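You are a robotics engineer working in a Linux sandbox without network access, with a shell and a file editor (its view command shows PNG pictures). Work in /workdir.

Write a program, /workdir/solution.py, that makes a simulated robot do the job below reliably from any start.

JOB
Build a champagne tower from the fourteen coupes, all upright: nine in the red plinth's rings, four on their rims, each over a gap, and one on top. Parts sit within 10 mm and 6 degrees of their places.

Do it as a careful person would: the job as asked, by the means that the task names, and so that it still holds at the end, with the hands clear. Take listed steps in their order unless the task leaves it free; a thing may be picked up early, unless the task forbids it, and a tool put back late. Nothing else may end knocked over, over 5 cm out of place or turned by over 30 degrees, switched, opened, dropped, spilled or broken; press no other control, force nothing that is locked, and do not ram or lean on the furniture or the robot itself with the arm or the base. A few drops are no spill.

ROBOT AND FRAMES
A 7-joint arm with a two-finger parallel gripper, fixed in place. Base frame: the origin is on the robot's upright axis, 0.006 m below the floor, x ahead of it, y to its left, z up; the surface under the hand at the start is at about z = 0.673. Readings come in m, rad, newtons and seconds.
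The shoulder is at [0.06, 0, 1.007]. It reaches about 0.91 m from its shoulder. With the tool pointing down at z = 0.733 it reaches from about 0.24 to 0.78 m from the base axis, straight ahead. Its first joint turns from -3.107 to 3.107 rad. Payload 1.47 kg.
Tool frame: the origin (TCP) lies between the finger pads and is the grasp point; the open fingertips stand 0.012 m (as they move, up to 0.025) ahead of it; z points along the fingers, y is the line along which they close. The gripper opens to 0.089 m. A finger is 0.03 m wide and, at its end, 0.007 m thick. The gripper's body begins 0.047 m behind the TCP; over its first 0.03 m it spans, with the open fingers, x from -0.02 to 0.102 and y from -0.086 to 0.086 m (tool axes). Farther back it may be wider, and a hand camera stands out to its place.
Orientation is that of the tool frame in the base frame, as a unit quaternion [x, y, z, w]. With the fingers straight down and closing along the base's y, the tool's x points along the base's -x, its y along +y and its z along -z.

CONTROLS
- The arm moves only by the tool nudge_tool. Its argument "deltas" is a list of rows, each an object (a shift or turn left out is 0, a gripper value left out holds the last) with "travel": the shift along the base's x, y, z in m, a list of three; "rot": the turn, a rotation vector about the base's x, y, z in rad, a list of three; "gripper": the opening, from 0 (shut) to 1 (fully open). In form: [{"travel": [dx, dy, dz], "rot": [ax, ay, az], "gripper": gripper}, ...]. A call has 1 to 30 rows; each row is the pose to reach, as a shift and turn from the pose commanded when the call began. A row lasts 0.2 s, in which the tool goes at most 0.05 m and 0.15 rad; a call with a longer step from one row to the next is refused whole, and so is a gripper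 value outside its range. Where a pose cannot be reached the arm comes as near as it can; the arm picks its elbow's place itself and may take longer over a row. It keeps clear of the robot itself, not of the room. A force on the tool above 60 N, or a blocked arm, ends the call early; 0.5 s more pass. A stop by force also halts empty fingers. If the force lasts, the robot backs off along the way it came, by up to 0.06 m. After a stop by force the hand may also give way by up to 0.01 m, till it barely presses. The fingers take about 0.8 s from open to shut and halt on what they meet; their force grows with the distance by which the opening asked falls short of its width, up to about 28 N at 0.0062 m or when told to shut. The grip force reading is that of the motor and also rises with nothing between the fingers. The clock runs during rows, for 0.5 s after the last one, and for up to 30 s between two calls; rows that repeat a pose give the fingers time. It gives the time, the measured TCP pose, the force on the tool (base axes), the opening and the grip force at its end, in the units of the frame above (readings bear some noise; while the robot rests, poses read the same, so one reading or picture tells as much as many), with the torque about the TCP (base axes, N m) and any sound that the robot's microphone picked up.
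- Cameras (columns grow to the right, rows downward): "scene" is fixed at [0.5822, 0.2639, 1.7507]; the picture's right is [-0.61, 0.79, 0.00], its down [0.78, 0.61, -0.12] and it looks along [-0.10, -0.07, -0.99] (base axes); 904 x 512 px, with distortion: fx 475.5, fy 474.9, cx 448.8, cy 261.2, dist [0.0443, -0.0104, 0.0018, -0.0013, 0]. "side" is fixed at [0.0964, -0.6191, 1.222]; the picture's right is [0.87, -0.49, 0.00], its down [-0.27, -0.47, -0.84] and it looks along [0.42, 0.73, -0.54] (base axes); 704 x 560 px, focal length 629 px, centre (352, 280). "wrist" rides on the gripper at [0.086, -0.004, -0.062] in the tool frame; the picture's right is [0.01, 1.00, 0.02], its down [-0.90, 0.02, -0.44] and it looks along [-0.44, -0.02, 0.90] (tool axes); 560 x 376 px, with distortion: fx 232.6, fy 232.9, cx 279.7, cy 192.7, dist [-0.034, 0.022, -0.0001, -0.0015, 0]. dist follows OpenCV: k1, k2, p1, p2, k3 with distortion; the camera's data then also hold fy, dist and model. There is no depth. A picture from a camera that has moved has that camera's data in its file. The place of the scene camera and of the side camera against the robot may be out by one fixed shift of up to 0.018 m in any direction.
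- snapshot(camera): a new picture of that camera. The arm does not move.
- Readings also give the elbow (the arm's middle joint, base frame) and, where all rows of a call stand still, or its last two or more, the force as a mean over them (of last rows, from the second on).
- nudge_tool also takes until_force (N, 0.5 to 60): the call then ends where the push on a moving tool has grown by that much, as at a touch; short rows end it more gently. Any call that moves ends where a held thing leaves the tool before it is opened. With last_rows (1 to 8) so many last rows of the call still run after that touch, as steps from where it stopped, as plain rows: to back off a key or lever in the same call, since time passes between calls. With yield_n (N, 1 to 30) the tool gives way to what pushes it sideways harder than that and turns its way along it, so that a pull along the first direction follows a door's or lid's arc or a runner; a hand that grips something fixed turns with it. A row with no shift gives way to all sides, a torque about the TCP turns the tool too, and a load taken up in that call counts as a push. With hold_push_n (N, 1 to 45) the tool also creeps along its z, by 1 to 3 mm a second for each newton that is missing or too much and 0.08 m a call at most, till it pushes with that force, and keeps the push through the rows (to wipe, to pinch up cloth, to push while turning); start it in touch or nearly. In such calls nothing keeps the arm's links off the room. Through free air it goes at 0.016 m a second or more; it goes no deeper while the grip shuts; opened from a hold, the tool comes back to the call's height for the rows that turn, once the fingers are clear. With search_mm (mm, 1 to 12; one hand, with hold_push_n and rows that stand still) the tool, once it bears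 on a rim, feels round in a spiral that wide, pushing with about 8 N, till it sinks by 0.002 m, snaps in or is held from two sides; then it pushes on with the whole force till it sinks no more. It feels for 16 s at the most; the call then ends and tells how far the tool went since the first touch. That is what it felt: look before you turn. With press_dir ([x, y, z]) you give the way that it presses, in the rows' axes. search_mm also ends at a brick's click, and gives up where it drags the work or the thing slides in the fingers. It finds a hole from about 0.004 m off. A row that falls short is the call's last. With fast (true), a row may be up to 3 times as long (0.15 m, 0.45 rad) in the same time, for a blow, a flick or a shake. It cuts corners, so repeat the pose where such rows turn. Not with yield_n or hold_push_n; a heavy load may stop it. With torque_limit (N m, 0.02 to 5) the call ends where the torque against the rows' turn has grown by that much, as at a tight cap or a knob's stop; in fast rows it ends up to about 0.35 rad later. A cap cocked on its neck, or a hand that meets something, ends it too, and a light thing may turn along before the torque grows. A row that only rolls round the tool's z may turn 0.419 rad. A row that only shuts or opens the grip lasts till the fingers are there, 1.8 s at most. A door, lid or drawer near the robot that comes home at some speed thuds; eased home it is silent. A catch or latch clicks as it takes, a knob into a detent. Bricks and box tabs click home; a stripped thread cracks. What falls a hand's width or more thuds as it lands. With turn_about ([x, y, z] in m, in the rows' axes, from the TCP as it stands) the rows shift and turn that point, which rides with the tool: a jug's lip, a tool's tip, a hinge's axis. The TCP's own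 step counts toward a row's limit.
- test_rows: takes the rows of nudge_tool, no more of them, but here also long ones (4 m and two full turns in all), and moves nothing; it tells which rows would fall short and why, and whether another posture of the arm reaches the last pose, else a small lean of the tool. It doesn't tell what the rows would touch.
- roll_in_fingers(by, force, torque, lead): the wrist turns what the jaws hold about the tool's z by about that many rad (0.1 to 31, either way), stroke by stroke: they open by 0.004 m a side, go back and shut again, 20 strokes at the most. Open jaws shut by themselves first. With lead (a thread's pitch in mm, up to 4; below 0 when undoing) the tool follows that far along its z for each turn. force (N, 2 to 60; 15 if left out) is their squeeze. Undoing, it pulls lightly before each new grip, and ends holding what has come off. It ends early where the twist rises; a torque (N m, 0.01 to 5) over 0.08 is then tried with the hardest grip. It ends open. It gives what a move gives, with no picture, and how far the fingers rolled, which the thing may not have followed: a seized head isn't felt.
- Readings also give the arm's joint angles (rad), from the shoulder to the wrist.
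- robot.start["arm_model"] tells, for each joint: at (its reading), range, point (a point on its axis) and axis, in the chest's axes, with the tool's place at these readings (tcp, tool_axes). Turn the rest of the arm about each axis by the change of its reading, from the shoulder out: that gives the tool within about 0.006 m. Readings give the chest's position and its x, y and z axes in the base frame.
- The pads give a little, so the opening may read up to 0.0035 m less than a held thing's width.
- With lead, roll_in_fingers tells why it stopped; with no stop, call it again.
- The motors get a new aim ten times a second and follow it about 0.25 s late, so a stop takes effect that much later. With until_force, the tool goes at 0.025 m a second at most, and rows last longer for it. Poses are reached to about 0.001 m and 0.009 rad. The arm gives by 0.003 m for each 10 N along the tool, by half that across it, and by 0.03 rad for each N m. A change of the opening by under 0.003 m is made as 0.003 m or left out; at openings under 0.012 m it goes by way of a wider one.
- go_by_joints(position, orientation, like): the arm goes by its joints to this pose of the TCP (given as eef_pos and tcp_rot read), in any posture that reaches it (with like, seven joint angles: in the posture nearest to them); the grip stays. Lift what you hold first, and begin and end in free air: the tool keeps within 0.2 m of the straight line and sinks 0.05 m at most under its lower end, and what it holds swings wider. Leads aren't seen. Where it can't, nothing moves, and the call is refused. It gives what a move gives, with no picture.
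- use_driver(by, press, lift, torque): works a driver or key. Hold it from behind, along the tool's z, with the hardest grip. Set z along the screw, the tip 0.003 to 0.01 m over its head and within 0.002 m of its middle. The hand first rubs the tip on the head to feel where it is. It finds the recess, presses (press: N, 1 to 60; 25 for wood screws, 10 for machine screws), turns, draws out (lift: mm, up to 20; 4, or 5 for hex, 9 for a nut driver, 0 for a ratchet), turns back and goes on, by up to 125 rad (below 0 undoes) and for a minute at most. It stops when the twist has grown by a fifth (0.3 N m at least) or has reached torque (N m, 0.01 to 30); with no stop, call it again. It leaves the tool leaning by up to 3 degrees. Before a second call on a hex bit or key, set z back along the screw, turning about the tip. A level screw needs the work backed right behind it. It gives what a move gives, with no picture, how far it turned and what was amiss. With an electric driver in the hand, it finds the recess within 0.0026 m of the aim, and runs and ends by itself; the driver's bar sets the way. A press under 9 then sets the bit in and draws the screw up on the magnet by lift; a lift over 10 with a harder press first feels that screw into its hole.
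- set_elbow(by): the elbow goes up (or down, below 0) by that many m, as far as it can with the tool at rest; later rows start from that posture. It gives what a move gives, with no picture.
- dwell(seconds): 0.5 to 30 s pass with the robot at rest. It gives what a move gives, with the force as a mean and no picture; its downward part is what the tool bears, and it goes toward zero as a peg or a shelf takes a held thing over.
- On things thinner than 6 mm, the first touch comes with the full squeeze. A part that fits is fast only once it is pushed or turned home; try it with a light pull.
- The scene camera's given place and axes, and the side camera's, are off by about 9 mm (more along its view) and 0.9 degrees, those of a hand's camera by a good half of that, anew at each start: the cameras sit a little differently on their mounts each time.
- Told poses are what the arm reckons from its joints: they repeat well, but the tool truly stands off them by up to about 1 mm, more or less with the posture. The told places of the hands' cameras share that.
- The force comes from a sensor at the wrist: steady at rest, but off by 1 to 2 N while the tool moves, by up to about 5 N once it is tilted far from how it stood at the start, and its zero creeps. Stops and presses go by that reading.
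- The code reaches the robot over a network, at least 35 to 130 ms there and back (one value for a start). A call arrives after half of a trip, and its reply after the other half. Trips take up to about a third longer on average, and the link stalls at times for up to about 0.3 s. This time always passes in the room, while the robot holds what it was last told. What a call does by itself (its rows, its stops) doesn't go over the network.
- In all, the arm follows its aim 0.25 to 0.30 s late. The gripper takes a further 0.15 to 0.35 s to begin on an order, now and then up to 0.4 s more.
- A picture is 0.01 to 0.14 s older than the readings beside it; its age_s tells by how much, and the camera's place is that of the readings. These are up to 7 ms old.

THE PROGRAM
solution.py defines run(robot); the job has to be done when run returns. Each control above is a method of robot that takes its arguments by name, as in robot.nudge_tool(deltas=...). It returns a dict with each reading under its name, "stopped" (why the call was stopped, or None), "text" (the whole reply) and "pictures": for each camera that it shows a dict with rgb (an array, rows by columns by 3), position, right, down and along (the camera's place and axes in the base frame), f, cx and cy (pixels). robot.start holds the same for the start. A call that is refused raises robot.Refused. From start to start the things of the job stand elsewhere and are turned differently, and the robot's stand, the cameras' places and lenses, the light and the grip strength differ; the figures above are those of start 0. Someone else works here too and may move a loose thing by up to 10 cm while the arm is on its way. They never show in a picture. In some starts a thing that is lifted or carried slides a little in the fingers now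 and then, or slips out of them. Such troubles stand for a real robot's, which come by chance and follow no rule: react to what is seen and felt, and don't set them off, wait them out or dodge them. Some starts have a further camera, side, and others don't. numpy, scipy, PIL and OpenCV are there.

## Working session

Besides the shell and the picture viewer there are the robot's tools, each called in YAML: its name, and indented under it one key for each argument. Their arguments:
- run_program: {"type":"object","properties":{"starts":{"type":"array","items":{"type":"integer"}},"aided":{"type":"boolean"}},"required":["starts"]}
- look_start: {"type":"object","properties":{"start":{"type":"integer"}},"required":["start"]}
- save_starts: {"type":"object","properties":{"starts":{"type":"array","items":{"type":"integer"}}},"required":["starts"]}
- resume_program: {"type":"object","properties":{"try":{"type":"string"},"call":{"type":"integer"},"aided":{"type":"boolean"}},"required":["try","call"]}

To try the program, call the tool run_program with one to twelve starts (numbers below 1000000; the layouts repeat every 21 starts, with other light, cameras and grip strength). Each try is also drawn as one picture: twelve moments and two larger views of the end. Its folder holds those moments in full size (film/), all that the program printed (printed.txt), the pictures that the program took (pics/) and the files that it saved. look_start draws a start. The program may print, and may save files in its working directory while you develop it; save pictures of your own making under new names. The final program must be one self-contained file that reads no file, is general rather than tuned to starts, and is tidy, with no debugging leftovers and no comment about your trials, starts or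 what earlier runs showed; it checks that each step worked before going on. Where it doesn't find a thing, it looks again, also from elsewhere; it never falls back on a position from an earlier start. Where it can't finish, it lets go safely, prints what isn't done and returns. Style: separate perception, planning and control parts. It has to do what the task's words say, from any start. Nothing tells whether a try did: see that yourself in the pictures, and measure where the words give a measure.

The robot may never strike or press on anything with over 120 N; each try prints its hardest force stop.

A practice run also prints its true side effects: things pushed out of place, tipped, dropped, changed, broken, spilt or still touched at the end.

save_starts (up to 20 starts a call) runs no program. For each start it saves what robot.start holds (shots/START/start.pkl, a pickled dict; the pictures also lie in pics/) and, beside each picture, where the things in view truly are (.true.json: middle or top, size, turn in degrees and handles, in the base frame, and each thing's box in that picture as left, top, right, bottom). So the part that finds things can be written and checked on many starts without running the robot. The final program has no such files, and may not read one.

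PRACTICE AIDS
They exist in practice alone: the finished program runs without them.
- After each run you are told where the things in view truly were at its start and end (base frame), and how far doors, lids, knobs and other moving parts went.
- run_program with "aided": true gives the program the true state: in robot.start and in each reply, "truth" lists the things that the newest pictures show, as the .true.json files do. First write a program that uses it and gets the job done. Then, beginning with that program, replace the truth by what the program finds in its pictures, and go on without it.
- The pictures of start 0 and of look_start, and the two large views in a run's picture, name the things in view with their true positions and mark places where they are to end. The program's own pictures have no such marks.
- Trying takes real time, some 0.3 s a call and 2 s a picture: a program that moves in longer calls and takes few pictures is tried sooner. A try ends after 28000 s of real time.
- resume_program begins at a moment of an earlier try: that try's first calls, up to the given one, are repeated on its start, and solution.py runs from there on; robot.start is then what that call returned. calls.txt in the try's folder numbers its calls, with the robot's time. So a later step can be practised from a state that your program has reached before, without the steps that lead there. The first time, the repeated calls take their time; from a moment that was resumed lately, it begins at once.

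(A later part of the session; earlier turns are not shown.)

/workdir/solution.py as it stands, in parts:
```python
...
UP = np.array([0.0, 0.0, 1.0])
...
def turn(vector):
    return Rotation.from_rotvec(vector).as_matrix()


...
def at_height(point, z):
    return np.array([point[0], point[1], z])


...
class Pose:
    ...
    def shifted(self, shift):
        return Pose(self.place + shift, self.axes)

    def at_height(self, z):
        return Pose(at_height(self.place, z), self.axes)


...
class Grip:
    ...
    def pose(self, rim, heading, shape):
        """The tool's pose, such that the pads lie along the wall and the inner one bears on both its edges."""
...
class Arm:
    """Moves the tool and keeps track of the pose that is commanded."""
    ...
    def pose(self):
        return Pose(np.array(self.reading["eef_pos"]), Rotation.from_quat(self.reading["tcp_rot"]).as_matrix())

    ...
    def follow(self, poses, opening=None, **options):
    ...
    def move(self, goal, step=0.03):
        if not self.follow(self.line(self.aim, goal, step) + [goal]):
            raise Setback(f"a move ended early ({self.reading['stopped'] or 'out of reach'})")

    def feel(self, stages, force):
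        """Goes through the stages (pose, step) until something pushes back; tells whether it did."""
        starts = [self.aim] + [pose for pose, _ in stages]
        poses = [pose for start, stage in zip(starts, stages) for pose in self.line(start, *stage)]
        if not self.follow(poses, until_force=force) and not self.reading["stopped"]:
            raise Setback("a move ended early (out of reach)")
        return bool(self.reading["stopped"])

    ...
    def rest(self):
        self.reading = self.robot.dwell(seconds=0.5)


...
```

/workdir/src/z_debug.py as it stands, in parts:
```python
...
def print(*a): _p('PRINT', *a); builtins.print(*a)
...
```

```bash
cd /workdir && cat src/e_task.py; cat src/z_debug.py; cat sumr.sh lg.sh
```

```text
# ---------------------------------------------------------------------- task

SEEN = 0.25                         # the least edge support at which a thing counts as seen
IN_PLACE = (0.0035, 0.005, 0.005)   # how far off its slot a coupe may stand, by tier

# Viewpoints: the hand's twist and the leans to try (degrees), and the camera's distance.
PLINTH_VIEWS = [(135, (0,), 0.42), (100, (-15, 0), 0.30), (60, (0, 15), 0.29), (45, (35, 20), 0.42),
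                (0, (0, 15), 0.30), (0, (45, 35), 0.34), (-45, (35, 20), 0.30), (-70, (0, 15), 0.44),
                (-100, (-15, 0), 0.40), (-135, (0,), 0.29), (-120, (-10, 0, 15), 0.5), (-80, (-10, 0, 15), 0.35),
                (80, (-10, 0, 15), 0.5), (120, (-10, 0, 15), 0.35)]
TOWER_VIEWS = [(twist, (0, 20, 40, 60), 0.3) for twist in (120, 70, 30, -30, -70, -120)]
# Rounds over the table: the distance from the shoulder, and bearings from the plinth's (degrees).
TABLE_ROUNDS = [(0.52, (-45, -20, 20, 45)), (0.68, (-50, -25, 0, 25, 50)), (0.36, (-60, -30, 0, 30, 60))]


@dataclass(frozen=True, eq=False)
class Load:
    """The coupe in the fingers, in the tool frame: the middle of its rim, its axis
    and the pinched point. With it: where it stood, and how it was taken."""
    rim: np.ndarray
    axis: np.ndarray
    pinch: np.ndarray
    origin: np.ndarray
    taken: Approach

    def balls(self, shape):
        across = unit(np.cross(self.axis, [0, 1, 0]))
        spokes = turn(np.outer(np.arange(8) * np.pi / 4, self.axis)) @ across
        points = np.vstack([self.rim - depth * shape.height * self.axis + width * shape.radius * spokes
                            for depth, width in ((0.2, 1.05), (1.0, 0.9))])
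        return np.column_stack([points, np.zeros(len(points))])

    def upright_at(self, rim, axes):
        """The tool's pose, as near these axes as can be, that holds it upright with its rim there."""
        axis = axes @ self.axis
        axes = Rotation.align_vectors([UP], [axis])[0].as_matrix() @ axes
        return Pose(rim - axes @ self.rim, axes)


class Builder:
    def __init__(self, robot):
        self.robot, self.arm = robot, Arm(robot)
        self.camera = HandCamera(self.arm)
        self.plinth, self.shape = None, Shape(0.08, 0.1)
        self.planner = Planner(self.arm.kinematics, self.shape, self.arm.pose.place[2] - 0.1)
        self.loose = []    # rims of the coupes that are still to be used
        self.tower = {}    # slot -> rim, as last seen
        self.load = None

    # Moving and looking

    def standing(self, but=None):
        return [rim for rim in self.loose + list(self.tower.values()) if rim is not but]

    def travel(self, goal):
        load = self.load.balls(self.shape) if self.load else np.zeros((0, 4))
        route = self.planner.route(self.arm.joints, self.arm.aim, goal, load, self.standing())
        if route is None:
            raise Setback("there is no free way")
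        if np.linalg.norm(route[0].place - self.arm.aim.place) > 0.002:
            self.arm.move(route[0])
        self.arm.swing(route[1])
        if np.linalg.norm(route[1].place - goal.place) > 0.002:
            self.arm.move(goal)
        else:
            self.arm.rest()

    def views_of(self, target, viewpoints):
        """Views of the target from those of the viewpoints where the arm can stand."""
        views = []
        for viewpoint in viewpoints:
            pose = self.planner.viewpoint(self.camera.mount, target, *viewpoint, self.standing())
            try:
                if pose:
                    self.travel(pose)
                    views.append(self.camera.look())
            except Setback as reason:
                print(f"Leaving out a view: {reason}.")
        return views

    def from_this_side(self, viewpoints):
        """The viewpoints, mirrored so that they begin where the hand is twisted now."""
        return [(self.arm.side * twist, leans, distance) for twist, leans, distance in viewpoints]

    # Finding the plinth and the coupes

    def plinth_guesses(self):
        """Where to look for the plinth: at what is red in the first pictures, then all over the table."""
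        z = self.robot.start["eef_pos"][2] - 0.29
        pictures = self.robot.start["pictures"]
        views = [View(pictures[name]) for name in ("scene", "wrist", "side") if name in pictures]
        patches = [(view, red_patch(view)) for view in views]
        return ([view.on_level(pixel, z)[0] for view, pixel in patches if pixel is not None]
                + [at_height(self.arm.kinematics.shoulder + 0.48 * level(b), z) for b in (0.4, 1.0, -0.2, -0.8)])

    def first_sighting(self):
        viewpoints = self.from_this_side([(twist, (0, 15, 30), 0.45) for twist in (120, 70)])
        for guess, viewpoint in product(self.plinth_guesses(), viewpoints):
            for _ in range(2):
                views = self.views_of(guess, [viewpoint])
                pixel = red_patch(views[0]) if views else None
                if pixel is None:
                    break
                sighting = find_rings(views[0])
                if sighting:
                    return sighting
                guess = views[0].on_level(pixel, guess[2])[0]
        raise Setback("the plinth is nowhere to be seen")

    def locate_plinth(self):
        """Finds the plinth and calibrates the camera on its rings; gives the views that agree."""
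        sightings = [self.first_sighting()]
        self.plinth = sightings[0].plinth
        for viewpoint in 3 * self.from_this_side(PLINTH_VIEWS):
            sighting = next(map(find_rings, self.views_of(self.plinth.centre, [viewpoint])), None)
            if sighting is None:
                continue
            sightings.append(sighting)
            self.plinth, self.camera.error, misfit = calibrate(sightings)
            if misfit > 0.6:
                print("Looking again: the views of the plinth do not agree.")
                sightings, self.plinth, self.camera.error = [sighting], sighting.plinth, np.zeros(9)
            elif len(sightings) >= 3:
                self.planner.floor = self.plinth.centre[2] + 0.11
            ranges = [np.linalg.norm(s.view.pose.place - self.plinth.centre) for s in sightings]
            if len(sightings) >= (9 if np.ptp(ranges) > 0.09 else 14):
                break
        if len(sightings) < 4:
            raise Setback("the plinth's rings can't be made out")
        return [sighting.view for sighting in sightings]

    def rim_places(self, centre, reach):
        """Where the rim of a loose coupe can be, on the table or on the plinth."""
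        rims = at_height(centre, self.plinth.centre[2] + self.shape.height) + square(reach, 0.004)
        rims = rims[(apart(rims, centre) < reach) & (apart(rims, self.arm.kinematics.shoulder) < 1.0)]
        for rim in self.tower.values():
            rims = rims[(apart(rims, rim) > 1.8 * self.shape.radius) | (rims[:, 2] < rim[2] - 0.03)]
        rims[self.plinth.distance(rims) > 0, 2] -= self.shape.plinth_height
        return rims

    def note(self, slot, rim):
        """Counts a coupe seen at a slot as part of the tower, or as loose if it has to be set right."""
        bearing = any(slot.bears(other) for other in self.tower)
        if bearing or apart(rim, slot.rim(self.plinth, self.shape)) < IN_PLACE[slot.tier]:
            self.tower[slot] = rim
        else:
            self.loose.append(rim)

    def count(self, views):
        """Replaces all that is known by what the views show; tells whether every coupe is found."""
        plinth, support = fit_plinth(views, self.plinth, 0.16)
        if support > SEEN:
            self.plinth = plinth
        self.tower, self.loose = {}, []
        for slot in reversed(SLOTS):
            place = slot.rim(self.plinth, self.shape)
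            rim, support = fit_standing(views, self.shape, place, 0.018)
            if support > SEEN or any(slot.bears(other) for other in self.tower):
                self.note(slot, rim if support > SEEN else place)
        missing = COUPES - len(self.standing()) - bool(self.load)
        places = self.rim_places(self.plinth.centre, 0.85)
        for rim in self.loose:
            places = places[np.linalg.norm(places - rim, axis=1) > 1.8 * self.shape.radius]
        found = [rim for rim, support in find_standing(views, self.shape, places, missing + 4) if support > SEEN]
        self.loose += found
        return len(found) == missing

    def survey(self, views=()):
        """Looks at the tower and over the whole table, from more places while coupes are missing."""
        arm = self.arm.kinematics
        top = max([rim[2] for rim in self.tower.values()] + [self.planner.floor])
        views = list(views) or self.views_of(at_height(self.plinth.centre, top - 0.05), self.from_this_side(TOWER_VIEWS))
        for radius, bearings in TABLE_ROUNDS:
            for way, bearing in product((self.arm.side, -self.arm.side), bearings):
                target = arm.shoulder + radius * level(arm.bearing(self.plinth.centre) + way * np.radians(bearing))
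                views += self.views_of(at_height(target, self.plinth.centre[2]), [(way * 90, (0, 15), 0.43)])
            if self.count(views):
                return

    def explore(self):
        views = self.locate_plinth()
        self.shape = measure_shape(views, self.plinth)
        rims_z = self.plinth.centre[2] - self.shape.plinth_height + self.shape.height
        self.planner = Planner(self.arm.kinematics, self.shape, rims_z)
        self.survey(views)

    # Checking

    def check_around(self, view, rim):
        """No coupe but the known ones may stand near this place."""
        places = self.rim_places(rim, 2 * self.shape.radius + 0.035)
        for known in self.standing():
            places = places[apart(places, known) > 0.015]
        if any(support > 1.3 * SEEN for _, support in find_standing([view], self.shape, places, 2)):
            raise Setback("another coupe has come to stand in the way")

    def check_plinth(self, view):
        if fit_plinth([view], self.plinth, 0.13)[1] > max(SEEN, refine_plinth([view], self.plinth)[1] + 0.1):
            raise Setback("the plinth is not where it was")

    def check_load(self):
        """Measures how the coupe sits in the fingers; gives the view."""
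        for spread in ((0.0015, 0.06), (0.004, 0.18)):
            if not self.arm.pinching:
                raise Setback("the coupe has left the fingers")
            view = self.camera.look()
            tool, load = self.camera.tool(view), self.load
            rim, axis, support = fit_held(view, self.shape, tool.point(load.rim), tool.axes @ load.axis,
                                          tool.point(load.pinch), spread)
            if support > 1.3 * SEEN:
                self.load = replace(load, rim=tool.inverse().point(rim), axis=axis @ tool.axes)
                return view
        raise Setback("the coupe can't be made out in the fingers")

    # Handling one coupe

    def take(self, rim, approach):
        pose = approach.grip.pose(rim, approach.heading, self.shape)
        depth = approach.grip.depth(self.shape)
        self.arm.set_opening(PINCH_OPENING)
        self.travel(pose.shifted((depth + HEADROOM) * UP))
        view = self.camera.look()
        seen, support = fit_standing([view], self.shape, rim, 0.012)
        if support < SEEN or apart(seen, rim) > 0.006:
            raise Setback("a coupe is not where it was")
        self.check_around(view, rim)
        pose = pose.shifted(seen - rim)
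        if self.arm.feel([(pose.shifted((depth + 0.01) * UP), 0.005), (pose, 0.004)], 3.0):
            raise Setback("the fingers met something on their way down")
        self.arm.set_opening(0.0)
        if not self.arm.pinching:
            raise Setback("the fingers did not close on the bowl's wall")
        middle = pose.inverse().point(seen)
        self.load = Load(middle, UP @ pose.axes, middle * [1, 0, 1], seen, approach)
        self.loose = [other for other in self.loose if other is not rim]
        self.arm.move(pose.shifted(0.015 * UP), 0.005)
        self.check_load()
        self.lift()

    def lift(self):
        """Raises the coupe in the fingers clear of its neighbours."""
        rim = self.arm.aim.point(self.load.rim)
        rise = self.planner.over(rim, self.standing())
        if rise > 0.002:
            self.arm.move(self.arm.aim.shifted(rise * UP), 0.02)

    def carry(self, rim, approach):
        """Brings the coupe upright over a place; gives the view from there."""
        axes = hand_axes(approach.heading, approach.grip.lean)
        self.travel(self.load.upright_at(rim + self.planner.over(rim, self.standing()) * UP, axes))
        return self.check_load()

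    def lower(self, rim, stages, force):
        """Brings the coupe straight over a place and down by stages (height over the place, step)
        until it touches; tells whether it did."""
        pose = self.load.upright_at(rim, self.arm.aim.axes)
        way = [(pose.shifted(height * UP), step) for height, step in stages]
        touched = self.arm.feel([(pose.at_height(self.arm.aim.place[2]), 0.003)] + way, force)
        view = self.check_load()
        if rim is not self.load.origin:
            self.check_plinth(view)
        return touched

    def set_down(self, rim):
        """Lowers the coupe from over a place until its foot bears there."""
        if self.arm.aim.point(self.load.rim)[2] - rim[2] > 0.045 and self.lower(rim, [(0.028, 0.005)], 3.0):
            raise Setback("the coupe met something on its way down")
        for _ in range(4):
            touched = self.lower(rim, [(0.004, 0.004), (-0.008, 0.001)], 1.8)
            held = self.arm.pose.point(self.load.rim)
            foot = held - self.shape.height * self.arm.pose.axes @ self.load.axis
            if touched and held[2] - rim[2] < 0.004 and apart(foot, rim) < 0.002 and apart(foot, held) < 0.004:
                return
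            self.arm.move(self.arm.aim.shifted(0.008 * UP), 0.004)
            self.check_load()
        raise Setback("the coupe would not sit down in its place")

    def let_go(self, rim):
        """Opens a little and slides off the wall, making sure that the coupe stays behind.
        Gives its rim as seen from above."""
        low, across = self.arm.aim, self.arm.aim.axes[:, 1]
        along_wall, depth = unit(UP - across * across[2]), self.load.taken.grip.depth(self.shape)
        self.arm.set_opening(self.arm.opening + 0.0055)
        self.load = None
        self.loose.append(rim)
        for _ in range(4):
            self.arm.move(low.shifted(0.007 * along_wall), 0.002)
            view = self.camera.look()
            stands, hangs = (fit_standing([view], self.shape, rim + rise * UP, 0.009)[1] for rise in (0, 0.007))
            if stands > max(SEEN, hangs):
                break
            self.arm.feel([(low.shifted(-0.002 * along_wall), 0.002)], 3.0)
        self.arm.move(low.shifted((depth + HEADROOM) * along_wall), 0.008)
        seen, support = fit_standing([self.camera.look()], self.shape, rim, 0.015)
        if support < SEEN:
            raise Setback("the coupe is not seen where it was set down")
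        self.loose.pop()
        return seen

    # Building

    def choose(self, target):
        """The most urgent coupe that can be brought to the target, and how to take it."""
        def priority(rim):
            return self.planner.urgency(rim, self.plinth) + 0.05 * (apart(rim, target) < 2 * self.shape.radius)

        for rim in sorted(self.loose, key=priority, reverse=True):
            approaches = self.planner.transfer(rim, target, self.standing(but=rim))
            if approaches:
                return rim, approaches[0]
        raise Setback("no coupe can be brought to the next place")

    def fill(self, slot):
        target = slot.rim(self.plinth, self.shape)
        if not self.load:
            self.take(*self.choose(target))
        approach = self.planner.approach(target, self.load.taken.grip, self.standing(), 0.625)
        if approach is None:
            raise Setback("the coupe can't be brought to its place in this grip")
        self.check_plinth(self.carry(target, approach))
        self.set_down(target)
        self.note(slot, self.let_go(target))

    def put_back(self):
        origin = self.load.origin
        self.lift()
        self.check_around(self.carry(origin, self.load.taken), origin)
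        self.set_down(origin)
        self.loose.append(self.let_go(origin))

    def free_hand(self):
        """Puts a held coupe back where it stood, if it can, and brings the hand clear of the rims."""
        self.arm.rest()
        try:
            if self.load and self.arm.pinching:
                self.put_back()
        except Setback as reason:
            print(f"Putting the coupe back did not work: {reason}.")
        if not self.arm.pinching:
            self.load = None
        self.arm.follow(Arm.line(self.arm.aim, self.planner.raised(self.arm.aim, self.arm.aim.place[2] + 0.06), 0.01))

    def build(self):
        self.explore()
        setbacks = 0
        for _ in range(4 * COUPES):
            free = [slot for slot in SLOTS if slot not in self.tower]
            if not free:
                return
            try:
                self.fill(self.planner.next_slot(free, self.plinth))
                setbacks = 0
            except Setback as reason:
                setbacks += 1
                if setbacks > 3:
                    raise
                print(f"Looking again: {reason}.")
                self.free_hand()
                self.survey()
        raise Setback("the coupes would not stay in their places")


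def run(robot):
    builder = Builder(robot)
    try:
        builder.build()
        print("The tower stands.")
    except (Setback, robot.Refused) as reason:
        print(f"Not done: {COUPES - len(builder.tower)} coupes are not in the tower; {reason}.")
    builder.free_hand()


# ---- development harness (not part of the final file)
import pickle, time, builtins, traceback
_out = open('out.txt', 'w'); _LOG = []; _S = {'truth': None, 't': 0, 'n': 0}
def _p(*a): builtins.print('%4d %6.1f' % (_S['n'], _S['t']), *a, file=_out, flush=True)
def print(*a): _p('PRINT', *a); builtins.print(*a)
def _mm(x): return np.round(np.asarray(x) * 1000, 1).tolist()
class _Robot:
    def __init__(s, r): s.r = r; s.start = r.start; s.Refused = r.Refused
    def __getattr__(s, name):
        def call(**kw):
            _S['n'] += 1
            try: o = getattr(s.r, name)(**kw)
            except s.Refused as e: _p('REFUSED', name, e, kw if name != 'nudge_tool' else ''); raise
            if 'time' in o: _S['t'] = o['time']; _S['last'] = {k: o[k] for k in ('eef_pos', 'tcp_rot', 'opening')}
            if name == 'snapshot':
                _S['truth'] = o.get('truth'); pic = dict(o['pictures'][kw['camera']]); pic['rgb'] = cv2.imencode('.png', pic['rgb'])[1]
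                _LOG.append(dict(n=_S['n'], pic=pic, truth=o.get('truth'), **_S.get('last', {})))
            elif 'time' in o and name != 'dwell':
                extra = {k: v for k, v in o.items() if k not in ('stopped', 'text', 'time', 'eef_pos', 'tcp_rot', 'ft_force', 'moment', 'opening', 'grip_force', 'joint angles', 'elbow', 'chest position', 'chest axes', 'truth', 'pictures', 'mean force') and 'joints allow' not in k and 'stopped in' not in k}
                _p('  .', name[:5], kw.get('until_force', ''), o['eef_pos'], 'F', o['ft_force'], 'op', o['opening'], 'q', np.round(o['joint angles'], 1).tolist(), (o['stopped'] or '')[:90], 'EXTRA %s' % extra if extra else '')
            return o
        return call
def _near(p):
    if not _S['truth']: return ''
    t = min((t for t in _S['truth'] if 'coupe' in t['name']), key=lambda t: np.linalg.norm(np.array(t['centre']) - p), default=None)
    return t and 'true-est %s tilt %s' % (_mm(np.array(t['centre']) - p), t['tilt'])
def _wrap(owner, name, after):
    f = owner[name] if isinstance(owner, dict) else getattr(owner, name)
    def g(*a, **k):
        r = f(*a, **k); after(r, *a, **k); return r
    if isinstance(owner, dict): owner[name] = g
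    else: setattr(owner, name, g)
_wrap(globals(), 'calibrate', lambda r, s: _p('cal', len(s), _mm(r[0].centre), round(r[0].pitch, 4), _mm(r[1][:7]), round(r[2], 2)))
_wrap(globals(), 'measure_shape', lambda r, *a: _p('SHAPE', r))
_wrap(globals(), 'find_standing', lambda r, v, *a: _p('found', len(v), [round(float(s), 2) for _, s in r]))
def _pl(r, v, p, reach):
    t = [t['centre'][:2] + [t['yaw'] % 90] for t in _S['truth'] or [] if 'plinth' in t['name']]
    _p('plinth', len(v), _mm(r[0].centre - p.centre)[:2], 'sup %.2f here %.2f' % (r[1], refine_plinth(v, p)[1]), _mm(r[0].centre), round(np.degrees(r[0].yaw) % 90, 1), t)
_wrap(globals(), 'fit_plinth', _pl)
_wrap(globals(), 'fit_standing', lambda r, v, sh, rim, reach=0: reach > 0.008 and _p('stand', len(v), reach, _mm(r[0] - rim), 'sup %.2f' % r[1], _near(r[0] - sh.height / 2 * UP)))
_wrap(globals(), 'fit_held', lambda r, v, sh, rim, ax, *a: _p('held moved', _mm(r[0] - rim), 'turned %.1f tilt %.1f sup %.2f' % (np.degrees(np.arccos(min(1, r[1] @ ax))), np.degrees(np.arccos(min(1, r[1][2]))), r[2]), _near(r[0] - sh.height / 2 * r[1])))
_wrap(Builder, 'choose', lambda r, b, t, *a: _p('CHOOSE', len(b.tower), _mm(r[0]), '->', _mm(t), 'lean %.0f side %d' % (np.degrees(r[1].grip.lean), r[1].grip.side), 'tw', round(np.degrees(wrap(r[1].heading - b.arm.kinematics.bearing(r[0])))), 'cost %.2f' % r[1].cost))
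_wrap(Builder, '__init__', lambda r, b, *a: _S.update(b=b))
_run = run
def run(robot):
    t = time.time()
    try: _run(_Robot(robot))
    finally:
        b = _S['b']; _p('END real %.0f' % (time.time() - t))
        if robot.start.get('truth'):
            tr = robot.snapshot(camera='scene')['truth']; pl = [t for t in tr if 'plinth' in t['name']][0]; cs = [t for t in tr if 'coupe' in t['name']]; H = cs[0]['size'][2]
            P = Plinth(np.array(pl['centre']) + H / 12 * UP, b.plinth.yaw + wrap(4 * (np.radians(pl['yaw']) - b.plinth.yaw)) / 4, 0.303 * pl['size'][0])
            _p('RESULT', len(cs), 'H %.4f/%.4f' % (b.shape.height, H), 'off', [round(1000 * min(np.linalg.norm(P.point(s.cell) + (s.tier + 0.5) * H * UP - t['centre']) for t in cs)) for s in SLOTS], 'tilt', max(t['tilt'] for t in cs))
        pickle.dump(dict(log=_LOG, error=b.camera.error, plinth=b.plinth and (b.plinth.centre, b.plinth.yaw, b.plinth.pitch), height=b.shape.height, mount=(b.camera.mount.place, b.camera.mount.axes)), open('log.pkl', 'wb'))
#!/bin/bash
n=${1:-$(ls /workdir/runs | tail -1 | cut -d_ -f1)}
for d in $(ls -dv /workdir/runs/${n}_*); do echo "== $(basename $d)"; grep -E 'PRINT|REFUSED|RESULT|END|heard|left the tool' $d/out.txt | sed -E 's/\. (nudge|go_by).* op / op /' | cut -c1-170; done
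#!/bin/bash
awk -v a=$2 -v b=$3 '$1>=a && $1<=b' /workdir/runs/$1/out.txt | sed -E 's/stopped in row ([0-9]+): the force on the tool changed.*/TOUCH r\1/; s/; the commanded.*//; s/, /,/g; s/ +/ /g' | cut -c1-${4:-170}
```

```bash
cd /workdir && ls runs | tail -12; cat exp/g3.py; d=runs/$(ls runs | tail -1); cat $d/printed.txt | head -80 | cut -c1-200
```

```text
011_start2
011_start21
012_start12
012_start21
012_start9
013_start0
013_start10
013_start15
013_start19
013_start2
013_start5
014_start5
def run(robot):
    class A(Arm):
        def __init__(s, robot): s.robot, s.reading = robot, robot.dwell(seconds=0.5); s.aim = s.pose
    arm = A(robot); robot.snapshot(camera='wrist')
    def show(tag):
        r = arm.reading
        print(tag, r['eef_pos'], r.get('mean force'), [(np.round((np.array(t['centre']) - [0.609, 0.253, 1.001]) * 1000).astype(int).tolist(), t['tilt']) for t in r['truth'] if 'coupe' in t['name'] and t['centre'][2] > 0.95])
    arm.rest(); show('start')
    arm.move(arm.aim.at_height(1.1695), 0.004); arm.rest(); show('near')
    for i in range(14):
        g = arm.aim.shifted(-0.0004 * UP); arm.follow([g] * 4); show(i)
start [0.5789, 0.278, 1.1672] [0.1, 0.43, 0.34] [([1, 1, 108], 1), ([-39, -54, 0], 0), ([50, -38, 0], 0), ([-50, 38, 0], 0), ([39, 50, 0], 0)]
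near [0.5791, 0.278, 1.1695] [0.21, 0.57, -0.57] [([1, 1, 110], 1), ([-39, -54, 0], 0), ([50, -38, 0], 0), ([-50, 38, 0], 0), ([39, 50, 0], 0)]
0 [0.5791, 0.278, 1.1695] [0.22, 0.57, -0.59] [([1, 1, 110], 1), ([-39, -54, 0], 0), ([50, -38, 0], 0), ([-50, 38, 0], 0), ([39, 50, 0], 0)]
1 [0.579, 0.2779, 1.1689] [0.24, 0.57, -0.61] [([1, 1, 109], 1), ([-39, -54, 0], 0), ([50, -38, 0], 0), ([-50, 38, 0], 0), ([39, 50, 0], 0)]
2 [0.579, 0.2779, 1.169] [0.21, 0.55, -0.59] [([1, 1, 109], 1), ([-39, -54, 0], 0), ([50, -38, 0], 0), ([-50, 38, 0], 0), ([39, 50, 0], 0)]
3 [0.5791, 0.2779, 1.1675] [0.15, 0.37, -0.54] [([1, 1, 108], 1), ([-39, -54, 0], 0), ([50, -38, 0], 0), ([-50, 38, 0], 0), ([39, 50, 0], 0)]
4 [0.5791, 0.2779, 1.1675] [0.14, 0.36, -0.52] [([1, 1, 108], 1), ([-39, -54, 0], 0), ([50, -38, 0], 0), ([-50, 38, 0], 0), ([39, 50, 0], 0)]
5 [0.5791, 0.278, 1.1675] [0.13, 0.35, -0.48] [([1, 1, 108], 1), ([-39, -54, 0], 0), ([50, -38, 0], 0), ([-50, 38, 0], 0), ([39, 50, 0], 0)]
6 [0.579, 0.2779, 1.167] [0.19, 0.42, 0.92] [([1, 1, 108], 1), ([-40, -55, 0], 0), ([50, -38, 0], 0), ([-50, 39, 0], 0), ([39, 50, 0], 0)]
7 [0.5788, 0.2781, 1.1669] [0.13, 0.45, 1.6] [([1, 1, 108], 1), ([-40, -55, 0], 0), ([50, -38, 0], 0), ([-54, 43, 0], 0), ([39, 50, 0], 0)]
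8 [0.5786, 0.278, 1.1669] [0.18, 0.5, 2.62] [([1, 0, 108], 1), ([-40, -55, 0], 0), ([50, -38, 0], 0), ([-54, 43, 1], 0), ([39, 50, 0], 0)]
9 [0.5786, 0.278, 1.1668] [0.07, 0.49, 2.9] [([1, 0, 108], 1), ([-40, -55, 0], 0), ([50, -38, 0], 0), ([-54, 43, 1], 0), ([39, 50, 0], 0)]
10 [0.5785, 0.2778, 1.1663] [-0.17, 0.31, 3.34] [([1, 0, 107], 1), ([-47, -66, 0], 0), ([50, -39, 0], 0), ([-60, 48, 0], 0), ([39, 51, 0], 0)]
11 [0.5785, 0.2778, 1.1663] [-0.21, 0.3, 3.29] [([1, 0, 107], 1), ([-47, -66, 0], 0), ([50, -39, 0], 0), ([-60, 48, 0], 0), ([39, 51, 0], 0)]
12 [0.5785, 0.2778, 1.1662] [-0.2, 0.36, 3.78] [([1, 0, 107], 1), ([-47, -66, 0], 0), ([50, -39, 0], 0), ([-60, 48, 0], 0), ([39, 51, 0], 0)]
13 [0.5785, 0.2778, 1.1662] [-0.22, 0.33, 3.79] [([1, 0, 107], 1), ([-47, -66, 0], 0), ([50, -39, 0], 0), ([-60, 48, 0], 0), ([39, 51, 0], 0)]
```

```bash
cd /workdir && cat exp/g0.py exp/lib.py exp/slides.py exp/moved.py exp/pic.py; nproc
```

```text
# ---- grip experiments with the truth
def setup(robot):
    b = Builder(robot)
    truth = robot.start['truth']
    cs = [t for t in truth if 'coupe' in t['name']]
    pl = [t for t in truth if 'plinth' in t['name']][0]
    H = cs[0]['size'][2]
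    b.shape = Shape(0.303 * pl['size'][0], H)
    b.loose = [np.array(t['centre']) + H / 2 * UP for t in cs]
    b.planner = Planner(b.arm.kinematics, b.shape, b.loose[0][2])
    b.arm.set_opening(PINCH_OPENING)
    return b
def true_of(truth, p):
    return min((t for t in truth if 'coupe' in t['name']), key=lambda t: apart(t['centre'], p))
OUT = open('out.txt', 'w')
def P(*a): print(*a, file=OUT, flush=True)
import sys, pickle, glob; sys.path.insert(0, '/workdir')
from final import *
def load_run(path):
    d = pickle.load(open(path + '/log.pkl', 'rb'))
    plinth = Plinth(*d['plinth']); shape = Shape(plinth.pitch, d['height'])
    class R:
        def snapshot(s, camera): return {'pictures': {'wrist': s.pic}}
    class A: robot = R()
    cam = HandCamera.__new__(HandCamera); cam.arm = A(); cam.error = d['error']; cam.mount = Pose(*d['mount']) if 'mount' in d else None
    def view(e):
        pic = dict(e['pic']); pic['rgb'] = cv2.imdecode(pic['rgb'], 1)
        if cam.mount is None: cam.mount = Pose(np.array(e['eef_pos']), Rotation.from_quat(e['tcp_rot']).as_matrix()).inverse() @ View(pic).told
        cam.arm.robot.pic = pic; cam.arm.opening = e['opening']
        return cam.look()
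    return d['log'], plinth, shape, view, cam
def true_rims(e, shape): return np.array([np.array(t['centre']) + shape.height / 2 * UP for t in e['truth'] if 'coupe' in t['name']])
import sys, pickle, re, glob, numpy as np
from scipy.spatial.transform import Rotation
for run in sorted(glob.glob('/workdir/runs/%s_*' % sys.argv[1])):
    d = pickle.load(open(run + '/log.pkl', 'rb')); byn = {e['n']: e for e in d['log']}; mp, ma = d['mount']
    out, errs, sups, prev, lean = [], [], [], None, None
    for l in open(run + '/out.txt'):
        n = int(l.split()[0])
        if 'CHOOSE' in l: prev = None; lean = re.search(r'lean (\d+)', l)[1]; k = 0
        if 'held moved' in l:
            e = byn[n]; p = e['pic']; A = np.column_stack([p[x] for x in ('right', 'down', 'along')]) @ ma.T; o = np.array(p['position']) - A @ mp
            t = min((t for t in e['truth'] if 'coupe' in t['name']), key=lambda t: np.linalg.norm(np.array(t['centre']) + [0, 0, 0.05] - o))
            c = (np.array(t['centre']) - o) @ A; k += 1
            if prev is not None and np.linalg.norm(c - prev) > 0.0017: out.append('%d(l%s,#%d):%s' % (n, lean, k, np.round((c - prev) * 1000).astype(int).tolist()))
            prev = c; errs.append(eval(re.search(r'true-est (\[.*?\])', l)[1])); sups.append(float(re.search(r'sup (\S+)', l)[1]))
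    errs = np.array(errs)
    print(run.split('/')[-1], 'err z %.1f..%.1f xy<%.1f sup>%.2f' % (errs[:, 2].min(), errs[:, 2].max(), np.hypot(*errs.T[:2]).max(), min(sups)), ' '.join(out).replace(', ', ','))
import sys, pickle, numpy as np
d = pickle.load(open('/workdir/runs/' + sys.argv[1] + '/log.pkl', 'rb')); prev = None
for e in d['log']:
    cs = [t for t in e['truth'] if 'coupe' in t['name'] or 'plinth' in t['name']]
    if prev is not None:
        for t in cs:
            c = np.array(t['centre']); dist = np.linalg.norm(prev - c, axis=1)
            if dist.min() > 0.0025 and (np.linalg.norm(c + [0, 0, 0.05] - e['eef_pos']) > 0.07): print(e['n'], t['name'][-6:], t['centre'], 'tilt', t['tilt'], 'from nearest %.0f' % (1000 * dist.min()), 'tcp', e['eef_pos'])
    now = np.array([t['centre'] for t in cs]); prev = now if prev is None else np.vstack([prev, now])
import sys, pickle, cv2, numpy as np
d = pickle.load(open(sys.argv[1] + '/log.pkl', 'rb'))
ns = [int(a) for a in sys.argv[2:]]
ims = []
for e in d['log']:
    if e['n'] in ns:
        im = cv2.imdecode(e['pic']['rgb'], 1)[..., ::-1].copy()
        cv2.putText(im, str(e['n']), (5, 20), 0, 0.7, (0, 255, 255), 2); ims.append(im)
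w = 2 if len(ims) <= 4 else 3
while len(ims) % w: ims.append(ims[0] * 0)
out = np.vstack([np.hstack(ims[i:i + w]) for i in range(0, len(ims), w)])
if w == 2: out = cv2.resize(out, None, fx=1.4, fy=1.4, interpolation=cv2.INTER_CUBIC)
cv2.imwrite('/tmp/v.png', out)
2
```

```bash
cd /workdir && cat > exp/g4.py <<'EOF'
def run(robot):
    arm = Arm(robot)
    for place in ([0.579, 0.278, 1.1], [0.42, -0.1, 1.0]):
        arm.move(Pose(np.array(place), arm.aim.axes)); arm.rest()
        for name in ('step', 'peck1', 'peck2', 'roll'):
            arm.move(arm.aim.at_height(place[2] + 0.01), 0.004); arm.move(arm.aim.at_height(place[2]), 0.004)
            zs, fs = [], []
            for i in range(16):
                g = arm.aim.shifted(-0.00025 * UP)
                pre = {'step': [], 'peck1': [g.shifted(0.001 * UP)] * 2, 'peck2': [g.shifted(0.002 * UP)] * 2 + [g.shifted(0.001 * UP)], 'roll': [Pose(g.place, turn([0, s * 0.006, 0]) @ g.axes) for s in (1, -1, 0.5, -0.5)]}[name]
                arm.follow(pre + [g] * 3); zs.append(arm.reading['eef_pos'][2]); fs.append(arm.reading['mean force'][2])
            print(name, np.round(np.diff(zs) * -1e4).astype(int).tolist(), 'F', np.round(np.diff(fs) * 100).astype(int).tolist())
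        for st in (0.0001, 0.0002):
            for k in range(3):
                z = arm.pose.place[2]; print('until', st, arm.feel([(arm.aim.shifted(-29 * st * UP), st)], 0.5), round(1000 * (z - arm.pose.place[2]), 1))
EOF
cat src/[a-e]_*.py exp/g4.py > solution.py
```

```text
(no output)
```

run_program:
  starts: [5,0]
  aided: true

```text
start 5: the program ran to its end; ended at 332 s after 160 calls; force stops 0; side effects: none; picture: runs/015_start5/film.png
truly, at the start (base frame, m): red plinth middle [0.609, 0.253, 0.832], turned 98.0 degrees; champagne coupe middle [0.431, 0.562, 0.877], turned -109.0 degrees; champagne coupe middle [0.365, 0.084, 0.877], turned 165.0 degrees; champagne coupe middle [0.384, 0.379, 0.877], turned 136.0 degrees; champagne coupe middle [0.691, 0.036, 0.877], turned 110.0 degrees; champagne coupe middle [0.588, 0.482, 0.877], turned -162.0 degrees; champagne coupe middle [0.583, -0.003, 0.877], turned -68.0 degrees; champagne coupe middle [0.275, 0.261, 0.877], turned 89.0 degrees; champagne coupe middle [0.313, -0.133, 0.877], turned 22.0 degrees; champagne coupe middle [0.254, 0.596, 0.877], turned 18.0 degrees; champagne coupe middle [0.446, -0.148, 0.877], turned 78.0 degrees; champagne coupe middle [0.578, 0.602, 0.877], turned -77.0 degrees; champagne coupe middle [0.728, -0.119, 0.877], turned -167.0 degrees; champagne coupe middle [0.31, 0.724, 0.877], turned -87.0 degrees; champagne coupe middle [0.362, -0.332, 0.877], turned 83.0 degrees
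truly, at the end (base frame, m): red plinth middle [0.609, 0.253, 0.832], turned 98.0 degrees; champagne coupe middle [0.431, 0.562, 0.877], turned -109.0 degrees; champagne coupe middle [0.365, 0.084, 0.877], turned 165.0 degrees; champagne coupe middle [0.384, 0.379, 0.877], turned 136.0 degrees; champagne coupe middle [0.691, 0.036, 0.877], turned 110.0 degrees; champagne coupe middle [0.588, 0.482, 0.877], turned -162.0 degrees; champagne coupe middle [0.583, -0.003, 0.877], turned -68.0 degrees; champagne coupe middle [0.275, 0.261, 0.877], turned 89.0 degrees; champagne coupe middle [0.313, -0.133, 0.877], turned 22.0 degrees; champagne coupe middle [0.254, 0.596, 0.877], turned 18.0 degrees; champagne coupe middle [0.446, -0.148, 0.877], turned 78.0 degrees; champagne coupe middle [0.578, 0.602, 0.877], turned -77.0 degrees; champagne coupe middle [0.728, -0.119, 0.877], turned -167.0 degrees; champagne coupe middle [0.31, 0.724, 0.877], turned -87.0 degrees; champagne coupe middle [0.362, -0.332, 0.877], turned 83.0 degrees
step [8, 1, 0, 10, 0, 0, 0, 10, 1, -1, 12, 1, 0, 7, 1] F [1, 3, 0, -7, 1, 1, -4, -4, 0, 1, -13, 1, 1, 6, 0]
peck1 [1, -1, 10, -4, 11, -2, 2, 0, 9, 3, 6, -1, 0, 6, 1] F [3, 4, 4, -2, -4, -8, 10, 3, -4, -1, -3, 6, 2, 2, -11]
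peck2 [1, -2, 9, -8, 3, 12, -4, 5, 10, -5, 5, 3, 5, 2, 0] F [-7, 1, -6, 10, 6, -16, 9, -10, 7, 1, 4, -7, -4, 4, 1]
roll [0, 8, 0, 0, 11, 0, 0, 0, 11, 0, 0, 10, 1, 0, 4] F [3, 2, 0, -2, -1, 2, 1, -2, -7, 2, -1, 13, 2, -1, -5]
until 0.0001 False 2.4
until 0.0001 False 3.1
until 0.0001 False 2.9
until 0.0002 False 5.7
until 0.0002 True 2.9
until 0.0002 False 5.8
step [0, 0, 11, -1, 0, 0, 0, 8, 0, 0, 0, 0, 12, 0, 0] F [7, 2, -9, 3, 1, 0, 3, -1, 6, 2, -5, 5, -6, 6, -3]
peck1 [0, 13, -1, 2, 1, 1, 0, 9, 0, 0, 0, 0, 9, 0, 0] F [3, 5, -2, -5, -9, -3, 2, 2, 16, -12, 2, 4, -3, -5, 11]
peck2 [2, 1, 0, 0, 0, 13, 1, 2, -1, 1, -2, 7, 1, 0, 0] F [-4, 8, -5, 1, -1, 4, -7, -3, -2, 5, 0, 2, -1, 2, 4]
roll [0, 0, 12, 0, 0, 0, 0, 9, 0, 0, 0, 0, 11, 0, 0] F [-1, 2, -7, -1, 0, 2, -3, 7, 1, -3, 1, -1, -10, 0, -2]
until 0.0001 False 2.9
until 0.0001 False 3.2
until 0.0001 False 2.9
until 0.0002 False 5.0
until 0.0002 False 6.2
until 0.0002 False 6.2

start 0: the program ran to its end; ended at 278 s after 160 calls; force stops 0; side effects: none; picture: runs/015_start0/film.png
truly, at the start (base frame, m): red plinth middle [0.541, 0.144, 0.681], turned -68.0 degrees; champagne coupe middle [0.367, 0.434, 0.721], turned 71.0 degrees; champagne coupe middle [0.333, -0.001, 0.721], turned 6.0 degrees; champagne coupe middle [0.663, 0.522, 0.721], turned 85.0 degrees; champagne coupe middle [0.348, -0.276, 0.721], turned 10.0 degrees; champagne coupe middle [0.562, 0.392, 0.721], turned 117.0 degrees; champagne coupe middle [0.554, -0.035, 0.721], turned -92.0 degrees; champagne coupe middle [0.411, 0.567, 0.721], turned -172.0 degrees; champagne coupe middle [0.343, -0.139, 0.721], turned -160.0 degrees; champagne coupe middle [0.351, 0.294, 0.721], turned 108.0 degrees; champagne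 coupe middle [0.442, -0.121, 0.721], turned 21.0 degrees; champagne coupe middle [0.696, 0.356, 0.721], turned 76.0 degrees; champagne coupe middle [0.765, -0.005, 0.721], turned 167.0 degrees; champagne coupe middle [0.537, 0.538, 0.721], turned 163.0 degrees; champagne coupe middle [0.468, -0.291, 0.721], turned -67.0 degrees
truly, at the end (base frame, m): red plinth middle [0.541, 0.144, 0.681], turned -68.0 degrees; champagne coupe middle [0.367, 0.434, 0.721], turned 71.0 degrees; champagne coupe middle [0.333, -0.001, 0.721], turned 6.0 degrees; champagne coupe middle [0.663, 0.522, 0.721], turned 85.0 degrees; champagne coupe middle [0.348, -0.276, 0.721], turned 10.0 degrees; champagne coupe middle [0.562, 0.392, 0.721], turned 117.0 degrees; champagne coupe middle [0.554, -0.035, 0.721], turned -92.0 degrees; champagne coupe middle [0.411, 0.567, 0.721], turned -172.0 degrees; champagne coupe middle [0.343, -0.139, 0.721], turned -160.0 degrees; champagne coupe middle [0.351, 0.294, 0.721], turned 108.0 degrees; champagne coupe middle [0.442, -0.121, 0.721], turned 21.0 degrees; champagne coupe middle [0.696, 0.356, 0.721], turned 76.0 degrees; champagne coupe middle [0.765, -0.005, 0.721], turned 167.0 degrees; champagne coupe middle [0.537, 0.538, 0.721], turned 163.0 degrees; champagne coupe middle [0.468, -0.291, 0.721], turned -67.0 degrees
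step [0, 8, 1, 0, 8, 1, 0, 10, 1, 0, 9, 1, 0, 0, 10] F [-2, -7, 4, -2, -18, -2, 2, -4, -4, -1, 18, 2, 1, 4, 26]
peck1 [9, -4, 10, -4, 8, -3, 11, -3, 1, 10, 2, 1, 0, 10, 1] F [41, -61, 2, 11, 7, 39, -24, -6, -5, -2, 6, -41, 0, 23, 12]
peck2 [2, 0, 12, 1, 2, 1, 10, -1, -3, 12, -3, 10, -3, 1, 8] F [-33, 33, -6, -41, 45, 10, -13, -25, 2, 0, 34, -38, 26, -8, 20]
roll [0, 10, 0, 0, 0, 9, 0, 0, 11, 0, 0, 10, 0, 0, 0] F [1, 6, 0, -1, -2, -3, -1, 0, 3, 0, -3, -4, -1, 3, -1]
until 0.0001 True 1.1
until 0.0001 True 0.2
until 0.0001 True 0.3
until 0.0002 True 1.1
until 0.0002 True 0.8
until 0.0002 True 1.0
step [1, 13, -1, 0, 0, 1, 7, -1, 0, 0, 0, 13, -1, 0, 0] F [-3, 3, 2, 0, 0, -1, -8, 0, -1, -1, 2, -7, -4, -1, 3]
peck1 [0, 13, 1, 0, 1, 2, 0, 0, 9, 0, 0, 1, 0, 11, 0] F [2, 3, -9, 11, 36, -65, 2, 1, 21, -16, 21, -26, -1, 23, 50]
peck2 [1, 0, 9, -2, 1, 0, 9, -1, 0, 0, 8, -1, 1, 0, 8] F [-13, -11, 5, -3, -23, 52, -40, 24, -25, 53, -6, 0, -12, 0, 7]
roll [0, 0, 11, 0, 0, 0, 0, 10, 0, 0, 0, 0, 10, 0, 0] F [-3, 0, 21, -1, -3, -1, -2, 8, -1, 3, -1, 3, 3, -7, 6]
until 0.0001 True 0.9
until 0.0001 True 0.0
until 0.0001 True 1.2
until 0.0002 True 0.9
until 0.0002 True 1.1
until 0.0002 True -0.1
```

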